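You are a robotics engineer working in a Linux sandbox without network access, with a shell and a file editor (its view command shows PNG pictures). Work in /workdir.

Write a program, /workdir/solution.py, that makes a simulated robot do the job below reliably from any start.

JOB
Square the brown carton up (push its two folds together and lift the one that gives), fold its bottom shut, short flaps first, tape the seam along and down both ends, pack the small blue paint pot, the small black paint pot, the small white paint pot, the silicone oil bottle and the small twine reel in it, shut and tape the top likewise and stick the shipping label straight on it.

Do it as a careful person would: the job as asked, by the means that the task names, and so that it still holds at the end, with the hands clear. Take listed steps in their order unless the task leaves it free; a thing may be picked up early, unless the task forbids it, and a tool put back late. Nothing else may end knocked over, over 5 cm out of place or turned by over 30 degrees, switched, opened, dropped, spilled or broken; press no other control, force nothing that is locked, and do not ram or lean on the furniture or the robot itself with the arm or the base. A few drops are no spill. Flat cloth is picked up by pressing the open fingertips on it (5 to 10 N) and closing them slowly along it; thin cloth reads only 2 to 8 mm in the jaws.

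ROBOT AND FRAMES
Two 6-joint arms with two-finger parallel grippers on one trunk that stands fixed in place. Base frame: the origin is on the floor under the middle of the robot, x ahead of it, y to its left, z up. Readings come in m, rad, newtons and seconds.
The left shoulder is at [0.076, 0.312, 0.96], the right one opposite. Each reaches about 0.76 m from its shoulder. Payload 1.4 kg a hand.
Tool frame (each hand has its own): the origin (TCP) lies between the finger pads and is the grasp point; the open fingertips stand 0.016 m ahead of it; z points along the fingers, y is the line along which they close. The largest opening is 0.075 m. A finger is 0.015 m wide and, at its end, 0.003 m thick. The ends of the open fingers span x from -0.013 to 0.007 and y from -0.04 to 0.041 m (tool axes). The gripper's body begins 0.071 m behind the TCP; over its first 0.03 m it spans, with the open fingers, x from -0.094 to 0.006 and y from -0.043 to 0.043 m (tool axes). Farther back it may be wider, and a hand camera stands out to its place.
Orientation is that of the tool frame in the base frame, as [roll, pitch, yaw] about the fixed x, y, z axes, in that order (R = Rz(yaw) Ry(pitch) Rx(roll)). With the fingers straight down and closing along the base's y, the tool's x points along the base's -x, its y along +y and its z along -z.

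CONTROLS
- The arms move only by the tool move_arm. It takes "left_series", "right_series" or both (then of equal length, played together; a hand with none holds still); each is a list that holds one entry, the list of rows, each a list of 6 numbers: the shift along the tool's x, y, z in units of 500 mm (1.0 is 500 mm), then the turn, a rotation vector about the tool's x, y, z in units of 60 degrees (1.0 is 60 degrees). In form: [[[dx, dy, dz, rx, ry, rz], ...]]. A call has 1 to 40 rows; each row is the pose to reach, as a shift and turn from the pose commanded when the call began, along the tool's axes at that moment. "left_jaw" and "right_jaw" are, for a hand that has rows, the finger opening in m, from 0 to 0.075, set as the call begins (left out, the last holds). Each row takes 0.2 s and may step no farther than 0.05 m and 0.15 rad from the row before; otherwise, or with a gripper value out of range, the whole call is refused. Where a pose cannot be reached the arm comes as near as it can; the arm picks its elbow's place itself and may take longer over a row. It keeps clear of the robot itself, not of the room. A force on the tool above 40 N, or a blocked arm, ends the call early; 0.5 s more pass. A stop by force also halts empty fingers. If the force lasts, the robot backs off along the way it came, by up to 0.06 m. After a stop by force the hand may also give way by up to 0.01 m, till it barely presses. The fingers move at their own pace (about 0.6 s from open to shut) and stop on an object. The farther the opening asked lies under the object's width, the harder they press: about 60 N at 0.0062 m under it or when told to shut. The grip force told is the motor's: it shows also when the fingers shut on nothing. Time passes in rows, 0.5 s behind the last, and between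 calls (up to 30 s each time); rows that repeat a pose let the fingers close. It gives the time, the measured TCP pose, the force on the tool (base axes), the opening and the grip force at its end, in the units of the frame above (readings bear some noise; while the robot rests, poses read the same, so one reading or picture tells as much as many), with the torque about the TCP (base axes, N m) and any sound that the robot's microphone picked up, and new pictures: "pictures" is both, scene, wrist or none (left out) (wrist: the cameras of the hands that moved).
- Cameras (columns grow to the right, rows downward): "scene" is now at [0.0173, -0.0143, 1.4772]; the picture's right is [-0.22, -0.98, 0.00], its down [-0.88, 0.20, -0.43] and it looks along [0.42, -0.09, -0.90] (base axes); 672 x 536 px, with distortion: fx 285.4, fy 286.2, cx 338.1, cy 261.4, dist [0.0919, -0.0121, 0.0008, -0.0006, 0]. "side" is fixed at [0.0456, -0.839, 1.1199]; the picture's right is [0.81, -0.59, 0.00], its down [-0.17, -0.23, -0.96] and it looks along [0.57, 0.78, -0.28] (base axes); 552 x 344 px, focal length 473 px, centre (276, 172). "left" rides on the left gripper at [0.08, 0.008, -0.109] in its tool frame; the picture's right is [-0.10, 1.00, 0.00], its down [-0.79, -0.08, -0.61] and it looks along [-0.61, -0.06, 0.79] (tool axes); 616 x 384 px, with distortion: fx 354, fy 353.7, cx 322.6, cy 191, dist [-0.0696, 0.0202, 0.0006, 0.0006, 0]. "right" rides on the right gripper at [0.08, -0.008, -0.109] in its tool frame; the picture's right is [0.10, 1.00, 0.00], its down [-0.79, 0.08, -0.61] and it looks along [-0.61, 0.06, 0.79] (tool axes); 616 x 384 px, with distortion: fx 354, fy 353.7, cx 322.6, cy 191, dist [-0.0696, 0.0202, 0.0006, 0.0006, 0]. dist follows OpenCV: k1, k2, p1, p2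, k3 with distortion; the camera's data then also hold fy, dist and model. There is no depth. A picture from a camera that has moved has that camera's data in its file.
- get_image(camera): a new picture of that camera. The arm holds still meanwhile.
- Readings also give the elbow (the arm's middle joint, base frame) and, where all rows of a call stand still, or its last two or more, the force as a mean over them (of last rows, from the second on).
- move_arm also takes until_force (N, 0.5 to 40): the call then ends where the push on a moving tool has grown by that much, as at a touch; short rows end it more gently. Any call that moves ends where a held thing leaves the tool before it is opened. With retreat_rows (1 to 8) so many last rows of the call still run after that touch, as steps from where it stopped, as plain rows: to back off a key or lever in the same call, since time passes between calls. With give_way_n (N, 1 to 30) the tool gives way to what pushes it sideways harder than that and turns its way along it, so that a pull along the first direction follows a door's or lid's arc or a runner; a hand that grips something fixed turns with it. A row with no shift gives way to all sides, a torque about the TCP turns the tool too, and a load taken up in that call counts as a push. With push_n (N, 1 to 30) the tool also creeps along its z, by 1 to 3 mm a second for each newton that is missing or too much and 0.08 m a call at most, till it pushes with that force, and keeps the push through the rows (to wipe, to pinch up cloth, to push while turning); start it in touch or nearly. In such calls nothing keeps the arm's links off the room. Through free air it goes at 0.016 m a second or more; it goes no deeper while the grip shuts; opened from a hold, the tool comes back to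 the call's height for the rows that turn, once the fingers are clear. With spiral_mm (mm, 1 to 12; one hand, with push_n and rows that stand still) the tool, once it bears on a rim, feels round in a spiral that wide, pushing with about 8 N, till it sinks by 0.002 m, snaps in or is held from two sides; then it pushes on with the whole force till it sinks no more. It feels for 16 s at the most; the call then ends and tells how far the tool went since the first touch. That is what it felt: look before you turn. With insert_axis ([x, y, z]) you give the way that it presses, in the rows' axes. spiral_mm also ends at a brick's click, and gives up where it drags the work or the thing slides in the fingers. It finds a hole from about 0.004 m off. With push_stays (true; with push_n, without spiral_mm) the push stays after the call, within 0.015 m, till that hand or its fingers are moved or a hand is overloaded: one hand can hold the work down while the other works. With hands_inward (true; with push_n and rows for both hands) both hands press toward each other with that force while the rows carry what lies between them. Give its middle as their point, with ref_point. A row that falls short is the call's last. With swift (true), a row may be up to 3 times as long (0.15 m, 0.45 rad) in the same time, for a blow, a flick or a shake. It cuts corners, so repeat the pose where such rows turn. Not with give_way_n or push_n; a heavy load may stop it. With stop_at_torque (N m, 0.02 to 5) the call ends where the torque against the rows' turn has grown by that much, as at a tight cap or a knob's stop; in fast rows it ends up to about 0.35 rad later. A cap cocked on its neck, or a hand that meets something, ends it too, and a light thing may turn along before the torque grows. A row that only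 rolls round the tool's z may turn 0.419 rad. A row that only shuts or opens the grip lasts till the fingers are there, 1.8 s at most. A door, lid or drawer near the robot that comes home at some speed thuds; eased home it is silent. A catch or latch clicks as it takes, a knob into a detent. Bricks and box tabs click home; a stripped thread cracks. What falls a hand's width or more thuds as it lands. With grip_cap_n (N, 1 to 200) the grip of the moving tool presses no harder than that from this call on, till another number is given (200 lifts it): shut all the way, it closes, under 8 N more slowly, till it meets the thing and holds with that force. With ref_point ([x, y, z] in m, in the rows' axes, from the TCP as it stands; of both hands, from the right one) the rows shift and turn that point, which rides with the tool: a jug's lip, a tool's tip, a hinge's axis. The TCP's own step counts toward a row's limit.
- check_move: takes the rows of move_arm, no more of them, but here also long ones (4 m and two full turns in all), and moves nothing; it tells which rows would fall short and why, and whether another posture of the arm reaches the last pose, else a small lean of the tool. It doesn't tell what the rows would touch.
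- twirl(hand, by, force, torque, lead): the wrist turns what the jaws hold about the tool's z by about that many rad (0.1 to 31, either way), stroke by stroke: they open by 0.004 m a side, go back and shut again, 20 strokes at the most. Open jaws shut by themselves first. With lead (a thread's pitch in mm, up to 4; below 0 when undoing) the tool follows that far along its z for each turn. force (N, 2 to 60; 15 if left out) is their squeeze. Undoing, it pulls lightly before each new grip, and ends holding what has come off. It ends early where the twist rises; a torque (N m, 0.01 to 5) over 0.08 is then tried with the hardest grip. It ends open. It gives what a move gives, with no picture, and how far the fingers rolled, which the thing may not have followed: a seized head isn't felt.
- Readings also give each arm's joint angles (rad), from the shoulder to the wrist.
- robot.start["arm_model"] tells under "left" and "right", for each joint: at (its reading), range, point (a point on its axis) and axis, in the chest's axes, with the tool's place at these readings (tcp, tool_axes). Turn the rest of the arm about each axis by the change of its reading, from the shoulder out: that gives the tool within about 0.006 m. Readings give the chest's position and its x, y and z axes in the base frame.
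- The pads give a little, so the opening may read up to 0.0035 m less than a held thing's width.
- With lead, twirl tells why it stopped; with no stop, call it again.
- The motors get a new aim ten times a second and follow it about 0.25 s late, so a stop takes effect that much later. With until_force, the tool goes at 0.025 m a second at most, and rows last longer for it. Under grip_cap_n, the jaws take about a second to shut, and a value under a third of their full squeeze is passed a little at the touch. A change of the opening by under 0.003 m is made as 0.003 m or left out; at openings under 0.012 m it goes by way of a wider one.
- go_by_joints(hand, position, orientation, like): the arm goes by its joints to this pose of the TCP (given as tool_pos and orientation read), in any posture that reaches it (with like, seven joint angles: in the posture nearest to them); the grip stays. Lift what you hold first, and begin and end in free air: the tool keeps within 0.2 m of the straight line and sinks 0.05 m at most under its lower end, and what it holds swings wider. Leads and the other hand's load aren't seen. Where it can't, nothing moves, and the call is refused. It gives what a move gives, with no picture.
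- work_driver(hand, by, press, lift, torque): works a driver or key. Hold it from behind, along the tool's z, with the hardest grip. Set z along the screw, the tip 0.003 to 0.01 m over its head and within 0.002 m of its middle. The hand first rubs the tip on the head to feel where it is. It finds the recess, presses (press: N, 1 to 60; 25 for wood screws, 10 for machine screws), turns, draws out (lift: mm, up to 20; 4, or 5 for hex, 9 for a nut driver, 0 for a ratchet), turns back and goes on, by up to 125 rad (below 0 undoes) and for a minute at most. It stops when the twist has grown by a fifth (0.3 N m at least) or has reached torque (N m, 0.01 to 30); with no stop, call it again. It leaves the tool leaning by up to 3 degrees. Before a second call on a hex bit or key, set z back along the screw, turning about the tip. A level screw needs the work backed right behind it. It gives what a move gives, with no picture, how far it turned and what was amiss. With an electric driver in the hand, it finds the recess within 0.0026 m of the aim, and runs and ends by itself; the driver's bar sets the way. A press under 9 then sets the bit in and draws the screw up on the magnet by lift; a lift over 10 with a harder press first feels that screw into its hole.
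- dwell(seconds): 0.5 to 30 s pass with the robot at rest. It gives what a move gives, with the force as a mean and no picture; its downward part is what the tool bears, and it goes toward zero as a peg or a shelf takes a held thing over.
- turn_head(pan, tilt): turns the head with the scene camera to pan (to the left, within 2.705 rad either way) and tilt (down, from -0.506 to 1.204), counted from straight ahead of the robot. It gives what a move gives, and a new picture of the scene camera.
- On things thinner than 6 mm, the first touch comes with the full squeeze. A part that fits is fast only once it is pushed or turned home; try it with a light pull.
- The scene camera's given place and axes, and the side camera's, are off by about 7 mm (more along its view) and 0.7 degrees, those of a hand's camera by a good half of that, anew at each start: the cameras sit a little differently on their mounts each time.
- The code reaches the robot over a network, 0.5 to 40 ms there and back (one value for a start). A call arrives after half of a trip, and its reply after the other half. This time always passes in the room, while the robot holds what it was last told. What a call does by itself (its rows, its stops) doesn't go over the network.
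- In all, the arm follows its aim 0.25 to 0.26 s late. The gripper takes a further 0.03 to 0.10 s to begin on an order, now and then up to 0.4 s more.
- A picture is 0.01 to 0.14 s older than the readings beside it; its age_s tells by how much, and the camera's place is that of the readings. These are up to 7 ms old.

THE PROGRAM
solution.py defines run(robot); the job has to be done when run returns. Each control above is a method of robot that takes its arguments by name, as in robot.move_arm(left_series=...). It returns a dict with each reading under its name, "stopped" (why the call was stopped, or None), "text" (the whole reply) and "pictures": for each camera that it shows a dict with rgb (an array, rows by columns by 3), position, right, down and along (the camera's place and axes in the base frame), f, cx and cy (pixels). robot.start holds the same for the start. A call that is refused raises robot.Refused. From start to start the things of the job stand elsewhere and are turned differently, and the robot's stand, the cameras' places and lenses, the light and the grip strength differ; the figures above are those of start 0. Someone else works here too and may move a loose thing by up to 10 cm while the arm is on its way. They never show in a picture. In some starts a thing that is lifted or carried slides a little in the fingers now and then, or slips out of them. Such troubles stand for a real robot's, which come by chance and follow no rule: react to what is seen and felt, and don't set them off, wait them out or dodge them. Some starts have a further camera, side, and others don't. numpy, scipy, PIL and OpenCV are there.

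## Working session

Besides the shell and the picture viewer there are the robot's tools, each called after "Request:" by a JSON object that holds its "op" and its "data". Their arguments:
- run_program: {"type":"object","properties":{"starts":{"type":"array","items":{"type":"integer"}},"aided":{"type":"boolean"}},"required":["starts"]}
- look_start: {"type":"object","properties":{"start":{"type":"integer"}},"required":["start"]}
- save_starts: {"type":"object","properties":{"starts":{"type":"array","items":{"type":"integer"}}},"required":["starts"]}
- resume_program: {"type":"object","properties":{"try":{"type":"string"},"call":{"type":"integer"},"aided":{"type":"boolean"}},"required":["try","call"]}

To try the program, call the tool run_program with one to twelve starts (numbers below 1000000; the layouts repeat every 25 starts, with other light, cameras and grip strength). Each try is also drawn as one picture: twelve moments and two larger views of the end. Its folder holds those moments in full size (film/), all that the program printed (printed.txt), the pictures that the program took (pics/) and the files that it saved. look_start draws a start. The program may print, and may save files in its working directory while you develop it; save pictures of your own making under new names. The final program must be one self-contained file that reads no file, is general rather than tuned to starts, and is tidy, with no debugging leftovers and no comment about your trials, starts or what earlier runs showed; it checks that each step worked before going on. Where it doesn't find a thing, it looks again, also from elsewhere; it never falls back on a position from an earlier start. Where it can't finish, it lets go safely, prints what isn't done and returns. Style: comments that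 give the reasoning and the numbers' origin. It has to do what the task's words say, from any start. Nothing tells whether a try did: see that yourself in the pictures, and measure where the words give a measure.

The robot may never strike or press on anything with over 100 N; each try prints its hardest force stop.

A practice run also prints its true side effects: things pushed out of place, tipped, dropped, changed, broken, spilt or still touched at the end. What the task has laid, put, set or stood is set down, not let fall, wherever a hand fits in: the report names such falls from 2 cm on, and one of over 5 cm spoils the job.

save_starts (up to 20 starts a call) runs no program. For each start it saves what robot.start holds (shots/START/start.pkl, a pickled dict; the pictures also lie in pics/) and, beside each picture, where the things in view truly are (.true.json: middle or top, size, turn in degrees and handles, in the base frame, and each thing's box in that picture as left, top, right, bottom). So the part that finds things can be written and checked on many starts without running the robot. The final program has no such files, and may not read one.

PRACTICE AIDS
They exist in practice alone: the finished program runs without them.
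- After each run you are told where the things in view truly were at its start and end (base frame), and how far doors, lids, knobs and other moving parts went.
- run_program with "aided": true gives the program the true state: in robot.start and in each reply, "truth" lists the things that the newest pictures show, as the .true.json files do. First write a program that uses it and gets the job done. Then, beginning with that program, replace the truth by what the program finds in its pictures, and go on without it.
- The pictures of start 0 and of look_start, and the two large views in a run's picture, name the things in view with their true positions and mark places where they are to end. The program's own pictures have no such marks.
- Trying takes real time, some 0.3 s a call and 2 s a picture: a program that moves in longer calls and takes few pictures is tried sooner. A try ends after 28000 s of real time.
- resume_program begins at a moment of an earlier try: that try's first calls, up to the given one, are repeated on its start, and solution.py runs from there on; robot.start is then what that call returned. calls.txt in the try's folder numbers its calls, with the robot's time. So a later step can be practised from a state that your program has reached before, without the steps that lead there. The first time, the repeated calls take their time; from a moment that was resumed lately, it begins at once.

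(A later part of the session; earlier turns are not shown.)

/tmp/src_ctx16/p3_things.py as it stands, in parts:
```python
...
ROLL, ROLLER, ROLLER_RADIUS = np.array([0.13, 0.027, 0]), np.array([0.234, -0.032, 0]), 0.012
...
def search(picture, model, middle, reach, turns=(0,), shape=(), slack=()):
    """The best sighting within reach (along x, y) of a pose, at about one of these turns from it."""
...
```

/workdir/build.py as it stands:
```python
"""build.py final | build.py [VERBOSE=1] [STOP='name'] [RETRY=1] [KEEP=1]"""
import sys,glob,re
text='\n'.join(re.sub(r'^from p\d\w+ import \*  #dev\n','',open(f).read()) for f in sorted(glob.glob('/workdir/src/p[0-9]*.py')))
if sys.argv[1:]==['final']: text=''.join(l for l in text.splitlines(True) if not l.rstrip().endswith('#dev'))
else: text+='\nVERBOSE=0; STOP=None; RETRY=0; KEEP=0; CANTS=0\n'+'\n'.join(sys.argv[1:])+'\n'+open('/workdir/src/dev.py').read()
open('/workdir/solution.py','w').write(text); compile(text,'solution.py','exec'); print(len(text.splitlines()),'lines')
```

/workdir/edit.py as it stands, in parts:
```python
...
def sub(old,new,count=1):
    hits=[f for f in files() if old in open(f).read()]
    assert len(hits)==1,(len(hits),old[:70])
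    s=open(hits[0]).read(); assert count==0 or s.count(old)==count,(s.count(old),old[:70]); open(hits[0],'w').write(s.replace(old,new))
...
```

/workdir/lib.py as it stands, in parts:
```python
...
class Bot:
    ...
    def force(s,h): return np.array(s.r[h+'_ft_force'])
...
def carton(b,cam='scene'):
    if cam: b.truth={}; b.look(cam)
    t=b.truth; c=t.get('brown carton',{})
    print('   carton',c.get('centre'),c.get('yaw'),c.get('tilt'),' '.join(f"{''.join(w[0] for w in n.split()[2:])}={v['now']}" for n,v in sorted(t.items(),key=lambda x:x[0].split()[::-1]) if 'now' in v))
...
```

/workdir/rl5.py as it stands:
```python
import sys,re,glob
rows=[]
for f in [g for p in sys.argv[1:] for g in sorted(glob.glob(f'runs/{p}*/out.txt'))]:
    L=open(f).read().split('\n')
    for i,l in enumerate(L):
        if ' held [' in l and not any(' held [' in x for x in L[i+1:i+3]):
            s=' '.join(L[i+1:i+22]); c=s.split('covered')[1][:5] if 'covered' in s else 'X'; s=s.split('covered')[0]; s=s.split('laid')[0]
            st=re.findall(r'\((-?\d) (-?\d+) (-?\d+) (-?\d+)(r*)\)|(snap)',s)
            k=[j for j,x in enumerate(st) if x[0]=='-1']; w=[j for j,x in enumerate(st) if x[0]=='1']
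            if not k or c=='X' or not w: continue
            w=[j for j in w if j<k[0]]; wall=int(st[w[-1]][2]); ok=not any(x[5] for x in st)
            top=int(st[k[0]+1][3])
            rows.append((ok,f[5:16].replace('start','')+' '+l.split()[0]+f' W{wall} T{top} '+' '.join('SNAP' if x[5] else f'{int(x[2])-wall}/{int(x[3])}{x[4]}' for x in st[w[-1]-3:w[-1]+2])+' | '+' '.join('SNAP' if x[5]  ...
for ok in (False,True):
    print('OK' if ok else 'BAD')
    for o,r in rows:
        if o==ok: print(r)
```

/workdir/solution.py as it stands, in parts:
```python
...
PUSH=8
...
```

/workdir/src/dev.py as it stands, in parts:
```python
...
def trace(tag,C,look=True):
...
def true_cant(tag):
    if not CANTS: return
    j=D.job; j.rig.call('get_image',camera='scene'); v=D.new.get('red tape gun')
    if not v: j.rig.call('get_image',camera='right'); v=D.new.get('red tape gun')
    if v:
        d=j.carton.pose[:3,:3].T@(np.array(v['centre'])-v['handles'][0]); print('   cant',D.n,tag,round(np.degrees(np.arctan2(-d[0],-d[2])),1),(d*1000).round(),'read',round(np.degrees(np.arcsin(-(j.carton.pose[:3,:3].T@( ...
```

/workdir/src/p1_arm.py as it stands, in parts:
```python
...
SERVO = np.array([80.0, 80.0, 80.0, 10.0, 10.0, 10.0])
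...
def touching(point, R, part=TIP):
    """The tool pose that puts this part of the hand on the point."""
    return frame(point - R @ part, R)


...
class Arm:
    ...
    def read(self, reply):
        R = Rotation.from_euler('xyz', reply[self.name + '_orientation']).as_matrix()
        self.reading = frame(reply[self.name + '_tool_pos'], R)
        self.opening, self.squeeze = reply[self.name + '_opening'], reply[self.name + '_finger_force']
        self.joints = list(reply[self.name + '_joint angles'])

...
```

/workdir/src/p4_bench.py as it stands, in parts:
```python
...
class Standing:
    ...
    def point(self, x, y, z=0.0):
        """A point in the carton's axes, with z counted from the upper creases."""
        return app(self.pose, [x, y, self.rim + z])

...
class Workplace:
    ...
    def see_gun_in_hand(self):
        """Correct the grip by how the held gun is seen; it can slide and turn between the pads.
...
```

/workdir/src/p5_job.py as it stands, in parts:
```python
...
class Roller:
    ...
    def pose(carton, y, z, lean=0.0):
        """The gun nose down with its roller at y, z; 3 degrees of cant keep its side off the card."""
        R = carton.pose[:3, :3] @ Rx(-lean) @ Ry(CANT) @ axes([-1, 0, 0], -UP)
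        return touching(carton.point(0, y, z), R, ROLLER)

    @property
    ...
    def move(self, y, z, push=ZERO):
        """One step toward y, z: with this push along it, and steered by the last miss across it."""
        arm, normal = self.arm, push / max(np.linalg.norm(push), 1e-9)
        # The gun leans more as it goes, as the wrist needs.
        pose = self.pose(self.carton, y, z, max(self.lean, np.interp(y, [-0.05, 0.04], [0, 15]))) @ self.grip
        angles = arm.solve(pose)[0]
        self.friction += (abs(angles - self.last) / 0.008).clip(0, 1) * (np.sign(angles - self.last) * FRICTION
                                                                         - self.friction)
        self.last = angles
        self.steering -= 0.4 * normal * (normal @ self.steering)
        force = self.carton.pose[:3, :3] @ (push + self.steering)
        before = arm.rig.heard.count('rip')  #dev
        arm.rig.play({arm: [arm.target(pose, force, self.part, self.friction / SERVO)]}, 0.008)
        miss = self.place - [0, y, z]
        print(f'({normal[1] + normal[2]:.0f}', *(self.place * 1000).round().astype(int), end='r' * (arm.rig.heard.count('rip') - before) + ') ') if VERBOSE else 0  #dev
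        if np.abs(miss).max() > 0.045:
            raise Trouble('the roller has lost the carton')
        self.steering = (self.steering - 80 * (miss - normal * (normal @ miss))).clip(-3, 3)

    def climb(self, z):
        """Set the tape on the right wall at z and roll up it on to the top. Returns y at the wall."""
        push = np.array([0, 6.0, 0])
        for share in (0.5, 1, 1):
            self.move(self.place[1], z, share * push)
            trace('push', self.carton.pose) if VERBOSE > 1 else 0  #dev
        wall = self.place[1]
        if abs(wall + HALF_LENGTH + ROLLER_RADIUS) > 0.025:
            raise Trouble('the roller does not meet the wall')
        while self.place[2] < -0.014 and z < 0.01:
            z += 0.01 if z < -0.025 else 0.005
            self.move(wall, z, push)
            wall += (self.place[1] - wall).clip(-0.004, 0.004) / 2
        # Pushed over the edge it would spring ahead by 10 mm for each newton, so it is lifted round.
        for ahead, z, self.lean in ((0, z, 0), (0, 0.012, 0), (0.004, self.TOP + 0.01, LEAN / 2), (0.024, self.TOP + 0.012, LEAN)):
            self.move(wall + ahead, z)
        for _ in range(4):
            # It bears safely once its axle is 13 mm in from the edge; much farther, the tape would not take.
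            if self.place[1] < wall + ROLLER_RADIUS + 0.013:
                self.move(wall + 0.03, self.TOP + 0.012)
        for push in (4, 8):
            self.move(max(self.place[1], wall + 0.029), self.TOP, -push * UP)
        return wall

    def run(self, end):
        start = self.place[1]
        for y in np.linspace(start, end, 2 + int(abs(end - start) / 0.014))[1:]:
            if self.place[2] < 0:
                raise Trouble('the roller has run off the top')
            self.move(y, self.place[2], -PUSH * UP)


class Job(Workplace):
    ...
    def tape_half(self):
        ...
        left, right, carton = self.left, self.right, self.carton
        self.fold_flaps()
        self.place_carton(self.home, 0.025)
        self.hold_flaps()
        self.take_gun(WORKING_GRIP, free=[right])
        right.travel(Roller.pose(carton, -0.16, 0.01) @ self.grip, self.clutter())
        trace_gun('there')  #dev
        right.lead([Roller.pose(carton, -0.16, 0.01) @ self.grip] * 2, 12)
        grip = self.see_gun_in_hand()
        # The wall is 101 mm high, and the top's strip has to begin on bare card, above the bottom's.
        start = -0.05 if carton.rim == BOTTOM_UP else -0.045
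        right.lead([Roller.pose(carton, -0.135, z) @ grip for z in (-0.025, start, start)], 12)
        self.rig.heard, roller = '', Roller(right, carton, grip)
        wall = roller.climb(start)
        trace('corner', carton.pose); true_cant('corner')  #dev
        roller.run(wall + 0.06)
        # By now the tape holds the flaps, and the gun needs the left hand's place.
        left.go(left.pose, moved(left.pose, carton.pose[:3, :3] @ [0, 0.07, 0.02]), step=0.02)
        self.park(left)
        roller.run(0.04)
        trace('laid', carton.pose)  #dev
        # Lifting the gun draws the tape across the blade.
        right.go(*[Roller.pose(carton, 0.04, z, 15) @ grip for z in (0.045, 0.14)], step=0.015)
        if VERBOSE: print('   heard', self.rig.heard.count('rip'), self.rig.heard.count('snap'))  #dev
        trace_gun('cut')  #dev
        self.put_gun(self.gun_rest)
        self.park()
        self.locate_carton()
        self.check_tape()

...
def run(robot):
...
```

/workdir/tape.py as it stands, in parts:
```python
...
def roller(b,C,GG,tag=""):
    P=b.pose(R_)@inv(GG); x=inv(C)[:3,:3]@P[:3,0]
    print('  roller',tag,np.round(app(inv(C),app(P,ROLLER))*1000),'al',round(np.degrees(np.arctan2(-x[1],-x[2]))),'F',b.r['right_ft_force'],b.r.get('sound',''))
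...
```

```bash
cd /workdir && cat > /tmp/e.py <<'E'
from edit import *
sub("""        roller.run(0.04)
        trace('laid', carton.pose)  #dev
""","""        roller.run(0.04)
        trace('laid', carton.pose); true_cant('laid')  #dev
""")
sub("""        grip = self.see_gun_in_hand()
""","""        grip = self.see_gun_in_hand()
        true_cant('free')  #dev
""")
E
PYTHONPATH=. python /tmp/e.py && grep -n true_cant src/p5_job.py && python build.py VERBOSE=1 CANTS=1 PUSH=8 CANT=4 LEAN=0 "STOP=('turn the carton round for the rest of the bottom seam',)"
```

```text
575:        true_cant('free')  #dev
581:        trace('corner', carton.pose); true_cant('corner')  #dev
587:        trace('laid', carton.pose); true_cant('laid')  #dev
2637 lines
```

Request:
{"op": "resume_program", "data": {"try": "123_start78", "call": 276, "aided": true}}

```text
start 78: the program ran to its end; ended at 565 s after 97 calls; force stops 0; side effects: none; picture: runs/128_start78/film.png
truly, at the start (base frame, m): brown carton middle [0.37, -0.211, 0.742], turned -87.0 degrees; small blue paint pot middle [0.431, 0.11, 0.776], turned -114.0 degrees; brown carton inside top [0.326, -0.213, 0.821], turned -87.0 degrees; small black paint pot middle [0.41, 0.035, 0.776], turned -106.0 degrees; small white paint pot middle [0.389, -0.04, 0.776], turned -98.0 degrees; silicone oil bottle middle [0.345, 0.1, 0.783], turned -106.0 degrees; small twine reel middle [0.321, 0.013, 0.772], turned 74.0 degrees; shipping label middle [0.535, -0.023, 0.815], turned -99.0 degrees; brown carton left bottom flap middle [0.283, -0.188, 0.748], turned to 0.0 degrees (shut 90.0, open 0.0); brown carton left wall middle [0.369, -0.183, 0.748], turned to 2.0 degrees (shut 90.0, open 0.0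); brown carton front bottom flap middle [0.28, -0.216, 0.742], turned to 0.0 degrees (shut 90.0, open 0.0); brown carton left top flap middle [0.455, -0.179, 0.748], turned to 0.0 degrees (shut 90.0, open 0.0); brown carton back bottom flap middle [0.289, -0.37, 0.751], turned to 0.0 degrees (shut 90.0, open 0.0); brown carton back wall middle [0.379, -0.365, 0.751], turned to 178.0 degrees (shut 90.0, open 0.0); brown carton front top flap middle [0.46, -0.206, 0.742], turned to 0.0 degrees (shut 90.0, open 0.0); brown carton right bottom flap middle [0.294, -0.398, 0.744], turned to -0.0 degrees (shut 90.0, open 0.0)
truly, at the end (base frame, m): brown carton middle [0.396, -0.228, 0.869], turned -87.0 degrees; small blue paint pot middle [0.431, 0.11, 0.776], turned -114.0 degrees; brown carton inside top [0.476, -0.223, 0.914], turned -87.0 degrees; small black paint pot middle [0.41, 0.035, 0.776], turned -106.0 degrees; small white paint pot middle [0.389, -0.04, 0.776], turned -98.0 degrees; silicone oil bottle middle [0.345, 0.1, 0.783], turned -106.0 degrees; small twine reel middle [0.321, 0.013, 0.772], turned 74.0 degrees; shipping label middle [0.535, -0.023, 0.815], turned -99.0 degrees; red tape gun middle [0.314, -0.732, 0.769], turned 1.0 degrees
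truly, parts that move: brown carton left bottom flap turns from 90 (shut) to 0 (open) degrees: 0 at the start, 0 to 97.2 on the way, 97.1 at the end; brown carton left wall turns from 90 (shut) to 0 (open) degrees: 2 at the start, 2 to 87.7 on the way, 87.5 at the end; brown carton front bottom flap turns from 90 (shut) to 0 (open) degrees: 0 at the start, 0 to 90.5 on the way, 90.5 at the end; brown carton left top flap turns from 90 (shut) to 0 (open) degrees: 0 at the start, 0 to 0 on the way, -0 at the end; brown carton back bottom flap turns from 90 (shut) to 0 (open) degrees: 0 at the start, 0 to 90.5 on the way, 90.4 at the end; brown carton back wall turns from 90 (shut) to 0 (open) degrees: 178 at the start, 92.3 to 178 on the way, 92.5 at the end; brown carton front top flap turns from 90 (shut) to 0 (open) degrees: 0 at the start, 0 to 4.3 on the way, 1.8 at the end; brown carton right bottom flap turns from 90 (shut) to 0 (open) degrees: -0 at the start, -0 to 96.5 on the way, 96.4 at the end
```

```bash
cd /workdir && python rl5.py 128 | cut -c1-260; sed -n 22,42p runs/128_start78/out.txt | cut -c1-400
```

```text
BAD
128_78 326 W-132 T15 -1/-32 -1/-21 0/-17r 0/-12 4/-9 | 32/26 30/12 28/15 29/15 37/15 61/15
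OK
   326 held [-0.  0.  3.] [ 0.   0.8 -0.2] 0.72 roller moved [-0.  1.  0.] ('e', array([  2.,   0., -10.]), array([-2., -0., -9.]))
   cant 327 free 0.1 [ -0. -19. -93.] read 0.7 [-0.4  -0.13  1.88  0.14  1.19 -0.09]
(1 -2 -132 -56) (1 -2 -133 -55) (1 -2 -133 -55) (1 0 -133 -47r) (1 3 -133 -32) (1 3 -133 -21) (1 3 -132 -17r) (1 2 -132 -12) (0 2 -128 -9) (0 8 -130 16) (0 -2 -127 21) (0 0 -110 25) (0 0 -100 26) (-1 -4 -102 12) (-1 -1 -104 15)     345 corner l [  0.  73. 190.] o44 F[-2.  4. 10.] r [  31. -117.  373.] o22 F[ 1. -0.  4.]
   cant 346 corner 3.2 [ -5. -22. -92.] read 3.0 [-0.15 -0.2   1.91  0.19  1.44 -0.05]
(-1 -1 -103 15) (-1 1 -95 15) (-1 1 -71 15) (-1 -1 -49 15) (-1 -1 -39 16) (-1 0 -32 16)     heard 355 snap
(-1 1 -17 17) (-1 1 -2 17) (-1 2 14 18) (-1 3 30 18) (-1 3 40 19r)     359 laid r [ 30.  72. 376.] o22 F[-2. -0.  5.]
   cant 360 laid 2.9 [ -4. -45. -84.] read 1.7 [ 0.55 -0.04  1.78  0.2   2.19 -0.03]
    heard 361 snap
   heard 3 2
   369 see carton [ 0.47  -0.226] 2 [88. 90. 90. 89. 90.] 0.95 0.88 0.6 e  
   end 195 [-0.072 -0.107  0.   ] [ 0.032 -0.107  0.172] [ 0.008 -0.107  0.144]
   covered 0.15
   covered 0.08
Could not tape the first half of the bottom seam: the tape does not cover the seam.
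FAILED 373 ['tape_half:2070', 'check_tape:2085']
GAVE UP
```

```bash
cd /workdir && sed -n '/    def target/,/    def lag/p' src/p1_arm.py; grep -n "^SERVO\|^FRICTION" -B2 -A1 src/p1_arm.py; cat > /tmp/e.py <<'E'
from edit import *
sub("""        for push in (4, 8):
""","""        for push in (PUSH / 2, PUSH):
""")
sub("""        if np.abs(miss).max() > 0.045:
""","""        if CANTS: print('F', arm.force.round(1), (SERVO * (angles + self.friction / SERVO - arm.angles)).round(1), (arm.angles).round(3))  #dev
        if np.abs(miss).max() > 0.045:
""")
E
PYTHONPATH=. python /tmp/e.py && python build.py VERBOSE=1 CANTS=1 PUSH=14 CANT=0 LEAN=0 "STOP=('turn the carton round for the rest of the bottom seam',)"; grep -n "self.force\b" src/p1_arm.py
```

```text
    def target(self, pose, push=ZERO, part=TIP, lag=0.0):
        """The angles to order for a pose. Out of range the part keeps its place and the hand leans."""
        q = self.solve(pose)[0]
        ahead = lag + self.give(q.clip(LOW, HIGH), push, part)
        # An arm that trails its order by 0.1 m is taken for blocked.
        ahead *= min(1, 0.08 / (np.linalg.norm(ahead @ Posture(self.side, q).levers(ZERO)[0]) + 1e-6))
        low, high = LOW + 0.03 - ahead.clip(None, 0), HIGH - 0.03 - ahead.clip(0)
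        if ((q < low) | (q > high)).any():
            def miss(angles):
                tool = self.posture(angles).tools[0]
                return np.r_[app(tool, part) - app(pose, part), 0.02 * turn_between(pose, tool)]

            best = least_squares(miss, q.clip(low + 0.01, high - 0.01), bounds=(low, high), gtol=1e-9)
            if np.linalg.norm(best.fun) > 0.015:
                raise Trouble(f'the {self.name} hand cannot reach {pose[:3, 3].round(2)}')
            q = best.x
        return q + ahead

    def lag(self, cap, push=ZERO, part=TIP):
149-# Each joint is a servo spring (N m/rad) with dry friction (N m). Its gear bends too (rad/N m),
150-# which the motor's reading does not show.
151:SERVO = np.array([80.0, 80.0, 80.0, 10.0, 10.0, 10.0])
152:FRICTION = np.array([0.27, 0.9, 0.65, 0.07, 0.055, 0.065])
153-GEAR = np.array([0.001, 0.001, 0.001, 0.015, 0.015, 0.015])
2638 lines
```

```bash
cd /workdir && sed -n '/^class Arm/,/    def target/p' src/p1_arm.py; sed -n '/^def trace(/,/^def /p' src/dev.py | cut -c1-260
```

```text
class Arm:
    """One arm. Poses given to it and read from it are true ones, angles are the motors'."""

    def __init__(self, rig, name):
        self.rig, self.name, self.side = rig, name, 1 if name == 'right' else -1
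        self.zero = np.zeros(6)  # true minus read joint angles, from the calibration
        self.load = Load()
        self.read(rig.robot.start)
        self.sent = self.reading

    def read(self, reply):
        R = Rotation.from_euler('xyz', reply[self.name + '_orientation']).as_matrix()
        self.reading = frame(reply[self.name + '_tool_pos'], R)
        self.opening, self.squeeze = reply[self.name + '_opening'], reply[self.name + '_finger_force']
        self.joints = list(reply[self.name + '_joint angles'])

    @property
    def other(self):
        return self.rig.left if self.side > 0 else self.rig.right

    @property
    def ordered(self):
        return angles_for(self.side, self.sent)[0]

    @property
    def angles(self):
        """The motors' angles, less what the servos' pull bends the gears."""
        read = angles_for(self.side, self.reading)[0]
        return read - GEAR * SERVO * (self.ordered - read)

    @property
    def pose(self):
        return self.posture(self.angles).tools[0]

    def posture(self, angles):
        return Posture(self.side, angles + self.zero + Posture(self.side, angles + self.zero).sag())

    def solve(self, poses):
        true = angles_for(self.side, poses)
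        return true - self.zero - Posture(self.side, true).sag()

    def heading(self, point):
        """The direction from the shoulder to a point."""
        return np.degrees(np.arctan2(point[1] + self.side * SHOULDER[1], point[0] - SHOULDER[0]))

    def give(self, angles, push=ZERO, part=TIP):
        """How far the joints give under the load and when the part pushes with that force."""
        at = Posture(self.side, angles)
        return GIVE * (at.levers(part)[0] @ push + at.levers(self.load.middle)[0, :, 2] * self.load.weight)

    def target(self, pose, push=ZERO, part=TIP, lag=0.0):
def trace(tag,C,look=True):
    if not VERBOSE: return
    j=D.job; s=''
    for a in j.rig.arms:
        if apart(a.pose,PARKED[a.name])>0.1: s+=f' {a.name[0]} {(app(inv(C)@a.pose,TIP)*1000).round()} o{a.opening*1000:.0f} F{np.round(D.reply.get(a.name+"_ft_force",ZERO))}'
    if look and VERBOSE>1:
        try: j.rig.call('get_image',camera='side')
        except Trouble: j.rig.call('get_image',camera='scene')
        s+=' '+flaps(); v=D.new.get('brown carton')
        if v and not('pack' in D.name or 'label' in D.name): s+=f" c{np.round(v['centre'],3)} t{v.get('tilt')}" 
    for n,v in D.new.items():
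        if VERBOSE>1 and look and ('label' in n and 'label' in D.name or D.name[9:] in n and 'pack' in D.name): s+=f" {n[-3:]} {(app(inv(C),v['centre'])*1000).round()} t{v.get('tilt')} y{round(wrapped(v.get('yaw',0)-yaw_of(C),180))}"
    print(f'    {D.n} {tag}{s}')
def pack_(o):
```

```bash
cd /workdir && sed -i "s/print('F', arm.force.round(1), (SERVO \* (angles + self.friction \/ SERVO - arm.angles)).round(1), (arm.angles).round(3))/print('F', np.round(D.reply['right_ft_force'], 1), np.round(D.reply['right_wrist_torque'], 2), np.round(D.reply['left_ft_force'], 1))/" src/p5_job.py && python build.py VERBOSE=1 CANTS=1 PUSH=14 CANT=0 LEAN=0 "STOP=('turn the carton round for the rest of the bottom seam',)"
```

```text
2638 lines
```

Request:
{"op": "resume_program", "data": {"try": "123_start78", "call": 276, "aided": true}}

```text
start 78: the program ran to its end; ended at 567 s after 98 calls; force stops 0; side effects: none; picture: runs/129_start78/film.png
truly, at the start (base frame, m): brown carton middle [0.37, -0.211, 0.742], turned -87.0 degrees; small blue paint pot middle [0.431, 0.11, 0.776], turned -114.0 degrees; brown carton inside top [0.326, -0.213, 0.821], turned -87.0 degrees; small black paint pot middle [0.41, 0.035, 0.776], turned -106.0 degrees; small white paint pot middle [0.389, -0.04, 0.776], turned -98.0 degrees; silicone oil bottle middle [0.345, 0.1, 0.783], turned -106.0 degrees; small twine reel middle [0.321, 0.013, 0.772], turned 74.0 degrees; shipping label middle [0.535, -0.023, 0.815], turned -99.0 degrees; brown carton left bottom flap middle [0.283, -0.188, 0.748], turned to 0.0 degrees (shut 90.0, open 0.0); brown carton left wall middle [0.369, -0.183, 0.748], turned to 2.0 degrees (shut 90.0, open 0.0); brown carton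 front bottom flap middle [0.28, -0.216, 0.742], turned to 0.0 degrees (shut 90.0, open 0.0); brown carton left top flap middle [0.455, -0.179, 0.748], turned to 0.0 degrees (shut 90.0, open 0.0); brown carton back bottom flap middle [0.289, -0.37, 0.751], turned to 0.0 degrees (shut 90.0, open 0.0); brown carton back wall middle [0.379, -0.365, 0.751], turned to 178.0 degrees (shut 90.0, open 0.0); brown carton front top flap middle [0.46, -0.206, 0.742], turned to 0.0 degrees (shut 90.0, open 0.0); brown carton right bottom flap middle [0.294, -0.398, 0.744], turned to -0.0 degrees (shut 90.0, open 0.0)
truly, at the end (base frame, m): brown carton middle [0.402, -0.228, 0.869], turned -87.0 degrees; small blue paint pot middle [0.431, 0.11, 0.776], turned -114.0 degrees; brown carton inside top [0.481, -0.224, 0.914], turned -87.0 degrees; small black paint pot middle [0.41, 0.035, 0.776], turned -106.0 degrees; small white paint pot middle [0.389, -0.04, 0.776], turned -98.0 degrees; silicone oil bottle middle [0.345, 0.1, 0.783], turned -106.0 degrees; small twine reel middle [0.321, 0.013, 0.772], turned 74.0 degrees; shipping label middle [0.535, -0.023, 0.815], turned -99.0 degrees; red tape gun middle [0.314, -0.733, 0.769], turned 1.0 degrees
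truly, parts that move: brown carton left bottom flap turns from 90 (shut) to 0 (open) degrees: 0 at the start, 0 to 97.6 on the way, 97.6 at the end; brown carton left wall turns from 90 (shut) to 0 (open) degrees: 2 at the start, 2 to 87.6 on the way, 87.5 at the end; brown carton front bottom flap turns from 90 (shut) to 0 (open) degrees: 0 at the start, 0 to 90.5 on the way, 53.4 at the end; brown carton left top flap turns from 90 (shut) to 0 (open) degrees: 0 at the start, 0 to 0 on the way, -0 at the end; brown carton back bottom flap turns from 90 (shut) to 0 (open) degrees: 0 at the start, 0 to 90.4 on the way, 52.6 at the end; brown carton back wall turns from 90 (shut) to 0 (open) degrees: 178 at the start, 92.4 to 178 on the way, 92.5 at the end; brown carton front top flap turns from 90 (shut) to 0 (open) degrees: 0 at the start, 0 to 4.5 on the way, 0.6 at the end; brown carton right bottom flap turns from 90 (shut) to 0 (open) degrees: -0 at the start, -0 to 96.4 on the way, 96.4 at the end
```

```bash
cd /workdir && sed -n 22,70p runs/129_start78/out.txt | cut -c1-400
```

```text
   cant 327 free -3.4 [  6. -19. -93.] read -3.3 [-0.43 -0.18  1.98  0.02  1.13 -0.08]
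(1 0 -132 -54) F [ 0.8 -3.2 -4. ] [-0.44 -0.03 -0.03] [-0.1  1.6 12.2]
(1 0 -134 -54) F [ 2.  -8.5 -4.6] [-1.09 -0.17 -0.01] [-0.9  2.7 13.6]
(1 0 -134 -54) F [ 1.1 -5.2 -5.2] [-1.02 -0.1  -0.05] [-0.2  1.6 12.6]
(1 -3 -133 -47r) F [-0.3 -5.3 -6.1] [-1.02 -0.12 -0.03] [ 0.   1.9 11.7]
(1 -1 -133 -34r) F [ 0.2 -4.6 -5.2] [-0.96 -0.04 -0.07] [ 0.2  2.9 12.4]
(1 2 -133 -22r) F [-0.1 -4.9 -6.3] [-0.96 -0.08 -0.07] [-0.1  1.9 12.7]
(1 3 -133 -18) F [ 0.7 -6.1 -7. ] [-0.98 -0.06 -0.08] [-0.1  3.2 13. ]
(1 3 -133 -11) F [-0.5 -6.5 -6.6] [-1.05 -0.13 -0.11] [-1.2  4.  12.5]
(0 4 -128 -7) F [-1.3  0.9 -5.4] [ 0.07 -0.01 -0.02] [-0.6  1.2 10.1]
(0 6 -131 14) F [ 0.4  0.  -4.7] [ 0.1  -0.03  0.  ] [-0.7  1.3 10.8]
(0 0 -127 23) F [ 0.5 -0.1 -4.2] [ 0.12 -0.07 -0.01] [ 0.7  1.  12.1]
(0 1 -112 29) F [ 1.2 -0.5 -4.4] [ 0.1  -0.03  0.  ] [ 0.1  1.4 12. ]
(0 0 -102 28) F [ 1.2 -1.3 -3.9] [ 0.12 -0.03 -0.01] [-0.3  0.6 11.4]
(-1 -6 -104 13) F [-0.5  0.4  5. ] [0.3  0.18 0.01] [-0.1  0.6 10.9]
(-1 -2 -106 16) F [-1.   0.6  8.8] [ 0.42  0.28 -0.01] [ 0.3  1.1 10.7]
    345 corner l [  3.  71. 190.] o44 F[ 0.  1. 11.] r [  18. -119.  376.] o22 F[-1.  1.  9.]
   cant 346 corner 0.3 [ -0. -21. -93.] read -0.9 [-0.18 -0.27  2.02  0.09  1.39 -0.05]
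(-1 0 -104 17) F [-0.2 -0.9  8.7] [0.27 0.37 0.06] [ 0.2  0.2 11.6]
(-1 0 -99 17) F [ 0.6 -2.   8.9] [0.04 0.17 0.05] [-0.2  1.7 11.6]
(-1 1 -80 17) F [ 1.2 -1.4  9. ] [ 0.    0.12 -0.01] [-0.7  0.8 10.7]
(-1 0 -65 16) F [-1.5 -2.1  9.2] [0.04 0.35 0.1 ] [-0.2  1.2  0. ]
(-1 0 -49 17) F [-1.1 -2.9 10.3] [0.04 0.38 0.05] [-0.5  0.6  0.5]
(-1 -1 -35 17) F [-1.4 -3.2  9.3] [0.03 0.35 0.1 ] [1.5 1.8 1.2]
(-1 -1 -29 18) F [-1.8 -2.5  8.8] [-0.12  0.47  0.08] [-0.2  0.3  0.9]
    heard 356 snap
(-1 0 -13 18) F [-2.3 -3.2 10.1] [-0.21  0.55  0.03] [0.7 1.4 1.2]
(-1 0 1 18) F [-2.5 -2.1 10.2] [-0.25  0.44  0.  ] [-0.1  0.2  1.1]
(-1 -1 12 19) F [-1.5 -1.3 11.5] [-0.39  0.44  0.05] [0.2 1.  0. ]
(-1 -2 27 20) F [-2.4 -3.3 12. ] [-0.53  0.4   0.01] [ 1.2  0.6 -0.1]
(-1 -1 40 20) F [-2.3 -2.8 12.3] [-0.7   0.53 -0.04] [0.9 0.4 0.7]
    360 laid r [ 16.  73. 378.] o22 F[-2. -3. 12.]
   cant 361 laid 0.7 [ -1. -45. -85.] read -1.7 [ 0.57 -0.13  1.91  0.08  2.18 -0.07]
   heard 3 1
   370 see carton [ 0.476 -0.227] 2 [88. 90. 90. 88. 90.] 0.87 0.85 0.6 e  
   end 183 [-0.076 -0.107  0.096] [ 0.028 -0.107  0.172] [ 0.004 -0.107  0.144]
   covered 0.18
   covered 0.0
Could not tape the first half of the bottom seam: the tape does not cover the seam.
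FAILED 374 ['tape_half:2071', 'check_tape:2086']
GAVE UP
```

```bash
cd /workdir && cat > /tmp/e.py <<'E'
from edit import *
sub("""        return touching(carton.point(0, y, z), R, ROLLER)
""","""        return touching(carton.point(XOFF, y, z), R, ROLLER)
""")
sub("""        miss = self.place - [0, y, z]
""","""        miss = self.place - [XOFF, y, z]
""")
E
PYTHONPATH=. python /tmp/e.py && python build.py VERBOSE=1 XOFF=-0.006 PUSH=8 CANT=0 LEAN=0 "STOP=('turn the carton round for the rest of the bottom seam',)"
cat > rl6.py <<'E'
import sys,re,glob
for f in [g for p in sys.argv[1:] for g in sorted(glob.glob(f'runs/{p}*/out.txt'))]:
    L=open(f).read().split('\n')
    for i,l in enumerate(L):
        if ' held [' in l and not any(' held [' in x for x in L[i+1:i+3]):
            s=' '.join(L[i+1:i+22]); c=s.split('covered')[1][:5] if 'covered' in s else 'X'
            e=re.search(r'end \d+ \[.*?\] \[.*?\] \[ *(\S+)',s); s=s.split('covered')[0]; s=s.split('laid')[0]
            st=re.findall(r'\((-?\d) (-?\d+) (-?\d+) (-?\d+)(r*)\)|(snap)',s)
            k=[j for j,x in enumerate(st) if x[0]=='-1']
            if not k or c=='X': continue
            print(f[5:16].replace('start',''),l.split()[0],c,e and e.group(1),' '.join('SNAP' if x[5] else f'{x[1]}{x[4]}' for x in st[k[0]-1:]))
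E
python rl6.py 120 123
```

```text
2638 lines
120_26 408  1.0  0. 1 2r 5 4 2r -1r -1r -1 0r 3r 3 3r 2r 2r
120_26 500  1.0  0. 2 1r 5 2 1r -1r -2r -1r 2 4r 4r 3 1r 1r
120_26 940  1.0  0. -2 -1r 4 -1r -2 -2r -4r -1 1 1r 2r 2r 1 0r
120_26 1047  1.0  -0.002 -5 0r 4 0 -1r -1r -1r -3 0r 1r 2r 2 2r 1r
120_27 334  1.0  0. -3 -1r 2 -1 -2r -3r -3r -1 1r 0r -1r 0 2r 1r
120_27 427  1.0  0. -1 -1r 2 0r 0 -1r -1r 0r 0r 3 1r 2r 1 0r
120_27 844  1.0  0.002 0 3r 7 -2r -2 -2r -4r -4r -1 0r 1r 2r 1 1r
120_27 936  1.0  0. 4 1r 6 2 -5r -5 -3r -2 -2r 3r 3r 4 2r 2r
120_28 314  1.0  0.004 -2 -11 -6 -2 -1 3r 5r 5r 3 3r 2r 1r 0 0r
120_28 406  1.0  0.004 -3 -9 -5 -3 -2r 0 3r 5r 4 4r 3r 2r 1r 1
120_28 802  1.0  0.004 -2 -4r -1 1 1r 0r -1r -1r 0 -1r 1r 2r 2r 0
120_28 906  0.98 0.004 -1 -7r -3 -1 0r 1r 0r 0 0r 1 2r 2r 2r 0 0r
120_34 377  1.0  -0.002 2 -9r -3 0 2r 2r 1r 1 3r 2r 0r 2 1r 0r
120_34 469  1.0  0. 0 -8r -4 0 1r 1r 0r 3r 3 3r 3r 2r 2r 2
120_34 955  1.0  0.004 -3 -4r 0 -1r -1 -1r -1r -1r 0 -1r 2r 4 2r 1r 2r
120_34 1060  0.99 0.004 2 -8 -3r -1 0r 0r 1r 1 2r 2r 2r 2 2r 1r
120_35 293  0.99 0. 2 -5 -2 1 1r 0 5r 6r 6 5r 3r 3r 1 1r
120_35 506  0.99 0. -1 -5r -1 1 3r 3r 2r 2r 4r 4 4r 4r 3r 2r
120_44 365  1.0  0.004 2 -8 -6 -2 1r 1r 0 1r -2 -2r -1r 4r 4r 3
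120_44 458  1.0  0.008 0 -6r -1 0r 1 0r -3r -3r -1r 0 2r 3r 2r 2r
120_45 426  0.23 -0.004 2 -1 3 4 0 -1 -2 0 1 SNAP 1 1 1 0 0
120_45 519  1.0  0. -3 -7r -4 0 3r 1 3r 4r 6 4r 2r 0r -1 0r
120_45 624  1.0  0. 2 -11r -4 0r 2r 3r 1 0r 4r 4 3r 3r 3r 2
120_53 333  1.0  0.008 3 -10 -5 -3 0r 0 1r 1 2r 3r 2 2r 1r 1r 0
120_53 439  1.0  0.008 -3 -9 -5 -1r 1 2r 2r 2r 2 3r 1r 2 1r 1r 0r
120_53 811  0.9  0.004 1 -6 -2 4r 5 4r 2r 2r 4 3r 2r 0 0 0 -1
120_53 904  1.0  0.004 4 -9r -4 2 3r 2r 1r 3 4r 4r 4 3r 3r 2r 1
120_59 386  0.02 0. 2 0r 5 2 1 1 0 -2 1 2 SNAP 2 2 2 1
120_59 466  1.0  0.004 -1 -7r 0 2 3r 3r 0r 1 1r 2r 2r 1 -1r 0r
120_61 294  1.0  0.004 -1 2r 6 7 3r 2 2r 4 6r 5r 4 5r 5r 6r
120_61 386  1.0  0.004 2 -1r 2 4 5r 4r 1r 2r 5 4r 5r 6r 6r 5
120_61 772  0.51 0. -2 1r 6 3 3r 3r 3r 1 3 3 2 2 2 2
120_61 848  0.97 0.004 -3 1r 5 4 2r 1r 1r 3r 4 5r 4r 5r 4 4r
120_61 942  1.0  0. 1 -1r 5 4 4r 2 3r 4 4r 4r 2r 4 4r 3r
120_70 347  0.23 -0.004 3 -2 2 3 4r 2 1 3 3 3 2 1 SNAP 1 0
120_70 422  0.23 -0.004 0 0r 6 5 2 1 -1 -1 2 2 SNAP 2 2 2 2
120_70 498  0.37 0. 0 9r 13 0 0 -1 -3 -1 -1 0 0 SNAP 1 2r 2r
123_27 309  1.0  0.004 1 -4r -2 -2r 0 -2r -2r -3 -2r -1r -1r 0 5r
123_27 401  1.0  0. 3 -2r 3 2r 1 0r 0r -1 0r 0r 0r 2 1r
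123_27 830  1.0  0.004 -5 -2r 3r 1 -1r -3r -2 0r 1r 0r 0 2r
123_27 920  1.0  0.004 -3 -6r -1 0r -2 -2r 0r 2 1r 2r 0r 0 0r
123_35 329  0.15 0.008 0 -13 -7 -2 -1 -1 -1 SNAP -1 0 0 0 0 0
123_35 429  0.81 0. -2 -13 -6 -1 3r 4 3r 4 3r 2 2 1 1
123_43 319  0.5  0. 0 -1r 5 0r -1 -1 -2 -1 -1 -1 -1 SNAP 0r
123_43 393  0.49 0.004 5 2rr 5 -2r -2 -1 -3 -1 -1 0 1 SNAP 3r
123_43 477  0.97 0.004 -1 -2r 3 -1r -1 0r 0 1r 3r 2 2r 2r
123_43 567  0.98 0.004 -1 -1r 5 0 -1 0r -1 1r 1 -1 1r 2
123_43 980  1.0  0.004 -2 -3r 2 0r -2 -2 0r 1r 1r 1 -1r -1r 0
123_43 1083  0.92 0.004 -1 -1r 3 1r -1 -2r -1r 1 0r 0r -2 0r 0r
123_44 873  1.0  0.004 1 -3r -2 -1 0r -1r -2r -2 -1r 0r -1r -2 2r
123_59 377  0.81 0.004 -1 -6 0 1 3 SNAP 2r 2 3 4r 4 4r 3 1
123_59 468  0.65 0.004 1 -8 -1 1 2 SNAP 5r 6 5 4 3 2 2 1
123_59 543  0.66 0.004 2 -5 0 2 0 1 4 4 SNAP 3 3 3 3 1
123_59 618  0.67 0.004 1 -4 1 1 -1 2 SNAP 4r 4r 3 2r 2 1r 1
123_59 693  0.66 0.004 1 -5 0 1 1 2 4 4 SNAP 5 4 2 2 1
123_67 901  0.95 0.004 0 -2r 2 -3r -2 -3r -2r 0r 0r -1 0r 1r
123_67 1004  0.93 0.004 0 -3r 1 0r -1r -2 -2r -1r 0r 0 1r 0r
123_67 1427  0.97 0. -1 0r 5r -3 -2r -3 -2r -1r 1r 1 -1r 0r
123_67 1530  0.99 0.004 -3 -1r 5 0r -2 -2r -1r -1r 0 0r 0r -1r
123_70 337  1.0  0.004 -2 -7 -2r 2 5r 5 5r 4 4r 5r 5r 4 5r
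123_70 439  1.0  0.004 2 -6r -1 3r 5 5r 4r 4r 5 4r 4r 3r
123_70 834  1.0  0.004 -3 -2r 2 3r 5 3r 3r 2r 4 4r 2r 3 1r
123_70 939  1.0  0.008 3 -5 1r 1 3r 2r 3r 4 4r 3r 4r 4 3r
123_78 329  0.3  0.004 -2 -6 0 2 2 0 -1 1 SNAP 0 0 -2 -3 -3
123_78 428  0.59 0.004 1 -6 -2 0 0 0 SNAP 4r 4 5r 4r 2r 0 -2r
123_78 503  0.63 0.004 1 -6 0 2 3 2 SNAP 2r 3 3r 2r 1 -1 -1
123_78 577  0.6  0.004 0 -6 0 0 1 0 1 SNAP 3r 3 3r 1 -1 -1
123_84 350  1.0  0. -1 -1r 5 -1r -3 -2r -1r -1r 0 1r 2r 3r
123_84 452  1.0  0. -3 -1r 3 0r -1r 0 1r 1r 1r 1 0r 0r
123_84 862  0.93 0.004 4 3r 11 2r 2 1 0r -1r 1r 1r 0 1r 2r
123_84 965  0.96 0.004 6 3r 7 2 0r -2 -1 2r 3r 2r 1r 1
123_95 439  1.0  -0.004 2 3r 7 -2 0 -1r 0r 0r 3r 4 3r 2r 1r
123_95 542  1.0  -0.004 0 4r 8 0 1r 0r 0 3r 3r 4r 2 1r 1r
123_95 939  0.97 0.004 -3 2r 7 1r 1 0r 1r 2r 3r 2r 0 1r
123_95 1030  1.0  0. -1 2r 7 2 0r 2r 2r 2 1r 1r 1 0r 0
```

Request:
{"op": "resume_program", "data": {"try": "123_start78", "call": 276, "aided": true}}

```text
start 78: the program ran to its end; ended at 566 s after 93 calls; force stops 0; side effects: none; picture: runs/130_start78/film.png
truly, at the start (base frame, m): brown carton middle [0.37, -0.211, 0.742], turned -87.0 degrees; small blue paint pot middle [0.431, 0.11, 0.776], turned -114.0 degrees; brown carton inside top [0.326, -0.213, 0.821], turned -87.0 degrees; small black paint pot middle [0.41, 0.035, 0.776], turned -106.0 degrees; small white paint pot middle [0.389, -0.04, 0.776], turned -98.0 degrees; silicone oil bottle middle [0.345, 0.1, 0.783], turned -106.0 degrees; small twine reel middle [0.321, 0.013, 0.772], turned 74.0 degrees; shipping label middle [0.535, -0.023, 0.815], turned -99.0 degrees; brown carton left bottom flap middle [0.283, -0.188, 0.748], turned to 0.0 degrees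 (shut 90.0, open 0.0); brown carton left wall middle [0.369, -0.183, 0.748], turned to 2.0 degrees (shut 90.0, open 0.0); brown carton front bottom flap middle [0.28, -0.216, 0.742], turned to 0.0 degrees (shut 90.0, open 0.0); brown carton left top flap middle [0.455, -0.179, 0.748], turned to 0.0 degrees (shut 90.0, open 0.0); brown carton back bottom flap middle [0.289, -0.37, 0.751], turned to 0.0 degrees (shut 90.0, open 0.0); brown carton back wall middle [0.379, -0.365, 0.751], turned to 178.0 degrees (shut 90.0, open 0.0); brown carton front top flap middle [0.46, -0.206, 0.742], turned to 0.0 degrees (shut 90.0, open 0.0); brown carton right bottom flap middle [0.294, -0.398, 0.744], turned to -0.0 degrees (shut 90.0, open 0.0)
truly, at the end (base frame, m): brown carton middle [0.399, -0.225, 0.869], turned -87.0 degrees; small blue paint pot middle [0.431, 0.11, 0.776], turned -114.0 degrees; brown carton inside top [0.478, -0.221, 0.914], turned -87.0 degrees; small black paint pot middle [0.41, 0.035, 0.776], turned -106.0 degrees; small white paint pot middle [0.389, -0.04, 0.776], turned -98.0 degrees; silicone oil bottle middle [0.345, 0.1, 0.783], turned -106.0 degrees; small twine reel middle [0.321, 0.013, 0.772], turned 74.0 degrees; shipping label middle [0.535, -0.023, 0.815], turned -99.0 degrees; red tape gun middle [0.315, -0.731, 0.769], turned 1.0 degrees
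truly, parts that move: brown carton left bottom flap turns from 90 (shut) to 0 (open) degrees: 0 at the start, 0 to 97.2 on the way, 97.2 at the end; brown carton left wall turns from 90 (shut) to 0 (open) degrees: 2 at the start, 2 to 88.4 on the way, 88.1 at the end; brown carton front bottom flap turns from 90 (shut) to 0 (open) degrees: 0 at the start, 0 to 90.6 on the way, 53.5 at the end; brown carton left top flap turns from 90 (shut) to 0 (open) degrees: 0 at the start, 0 to 0 on the way, -0 at the end; brown carton back bottom flap turns from 90 (shut) to 0 (open) degrees: 0 at the start, 0 to 90.4 on the way, 52.8 at the end; brown carton back wall turns from 90 (shut) to 0 (open) degrees: 178 at the start, 91.6 to 178 on the way, 92.5 at the end; brown carton front top flap turns from 90 (shut) to 0 (open) degrees: 0 at the start, 0 to 4.8 on the way, 1.1 at the end; brown carton right bottom flap turns from 90 (shut) to 0 (open) degrees: -0 at the start, -0 to 96.4 on the way, 96.4 at the end
```

```bash
cd /workdir && python rl6.py 130
```

```text
(no output)
```

```bash
cd /workdir && sed -n 22,70p runs/130_start78/out.txt | cut -c1-400; ls runs/130_start78/ | head -20; ls runs/130_start78/pics | tail -5
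```

```text
   326 held [-2. -0.  0.] [ 0.   1.  -0.1] 0.68 roller moved [-11.   0.  -1.] ('e', array([  8.,   1., -12.]), array([ -2.,  -0., -11.]))
(1 -7 -131 -55) (1 -7 -132 -54) (1 -8 -133 -55) (1 -8 -133 -45) (1 -6 -132 -34) (1 -4 -132 -22) (1 -3 -132 -16) (1 -3 -132 -12) (0 -1 -128 -6) (0 -2 -129 14) (0 -5 -128 24) (0 -2 -109 31) (0 -8 -102 26) (-1 -12 -102 12) (-1 -8 -105 15)     344 corner l [  3.  73. 190.] o44 F[-0.  2. 11.] r [  13. -119.  374.] o22 F[0. 1. 6.]
(-1 -7 -103 15) (-1 -5 -94 15) (-1 -5 -72 15) (-1 -5 -55 16) (-1 -6 -41 16) (-1 -5 -30 16) (-1 -5 -14 17) (-1 -5 -2 17) (-1 -6 8 18) (-1 -7 27 18) (-1 -7 38 18)     357 laid r [ 12.  72. 376.] o22 F[-2. -2.  7.]
   heard 0 0
   366 see carton [ 0.473 -0.225] 2 [88. 90. 90. 88. 90.] 0.89 0.86 0.6 e  
   end 1 [-0.076 -0.107  0.072] [-0.076 -0.107  0.072] [-0.076 -0.107  0.072]
Could not tape the first half of the bottom seam: the tape does not run down the end.
FAILED 369 ['tape_half:2071', 'check_tape:2078']
GAVE UP
calls.txt
ck0276.pkl
film
film.png
o0277_001.jpg
o0278_002.jpg
o0281_003.jpg
o0288_004.jpg
o0289_005.jpg
o0291_006.jpg
o0300_007.jpg
o0300_008.jpg
o0311_009.jpg
o0312_010.jpg
o0314_011.jpg
o0326_012.jpg
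o0326_013.jpg
o0326_014.jpg
o0326_015.jpg
o0366_016.jpg
363_right.png
405_scene.json
405_scene.png
407_right.json
407_right.png
```

```bash
cd /workdir && sed -n 19,22p runs/130_start78/out.txt | cut -c1-300; ls runs/123_start78/pics | tail -8; ls runs/123_start78/film; cat crop.py | head -30
```

```text
   droop [0. 3. 0.] arm [  2. -10.   1.]
   326 held [0. 0. 3.] [-0.1  0.5 -0.2] 0.8 roller moved [5. 0. 2.] ('e', array([-1.,  1., -9.]), array([-1., -0., -9.]))
   droop [ 0. -4.  0.] arm [  7. -10.   2.]
   326 held [-2. -0.  0.] [ 0.   1.  -0.1] 0.68 roller moved [-11.   0.  -1.] ('e', array([  8.,   1., -12.]), array([ -2.,  -0., -11.]))
607_right.json
607_right.png
647_scene.json
647_scene.png
649_right.json
649_right.png
651_scene.json
651_scene.png
00_0s.png
01_159s.png
02_300s.png
03_457s.png
04_577s.png
05_618s.png
06_726s.png
07_747s.png
08_778s.png
09_859s.png
10_890s.png
11_962s.png
import sys,glob,cv2,json,numpy as np,re
# crop.py run from to x y z halfsize(m) [cols]: scene pictures cropped round a point
run,a,b=sys.argv[1],int(sys.argv[2]),int(sys.argv[3]); P=np.array([float(x) for x in sys.argv[4:7]]); h=float(sys.argv[7]); cols=int(sys.argv[8]) if len(sys.argv)>8 else 5
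cam=sys.argv[9] if len(sys.argv)>9 else 'scene'
ims=[]; last=None
for f in sorted(glob.glob(f'runs/{run}/pics/*_{cam}.png'),key=lambda f:int(re.search(r'(\d+)_\w+\.png',f)[1])):
    n=int(re.search(r'(\d+)_\w+\.png',f)[1])
    try: last=json.load(open(f[:-4]+'.json'))
    except Exception: pass
    if not a<=n<=b: continue
    c=last; d=P-np.array(c['position']); z=d@c['along']; u=c['cx']+c['f']*(d@c['right'])/z; v=c['cy']+c['f']*(d@c['down'])/z; k=125/(c['f']*h/z)
    im=cv2.warpAffine(cv2.imread(f),np.array([[k,0,125-k*u],[0,k,125-k*v]]),(250,250),flags=cv2.INTER_CUBIC); cv2.putText(im,str(n),(2,14),0,0.5,(0,255,255)); ims.append(im)
print(len(ims)); ims=ims[:20]
while len(ims)%cols: ims.append(np.zeros_like(ims[0]))
cv2.imwrite('v/m.png',np.vstack([np.hstack(ims[i:i+cols]) for i in range(0,len(ims),cols)]))
```

```bash
cd /workdir && python3 - <<'E'
import cv2,glob,numpy as np,re
ims=[]
for r in ['125','126','128','129','130']:
    fs=sorted(glob.glob(f'runs/{r}_start78/pics/*_right.png'),key=lambda f:int(re.search(r'(\d+)_\w+\.png',f)[1]))
    im=cv2.imread(fs[-1]); cv2.putText(im,r,(5,20),0,0.7,(0,255,255),2); ims.append(im)
fs=sorted(glob.glob(f'runs/123_start78/pics/*_right.png'),key=lambda f:int(re.search(r'(\d+)_\w+\.png',f)[1])); ims.append(cv2.imread(fs[-1]))
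cv2.imwrite('v/m.png',np.vstack([np.hstack(ims[i:i+2]) for i in (0,2,4)]))
E
```

```text
(no output)
```

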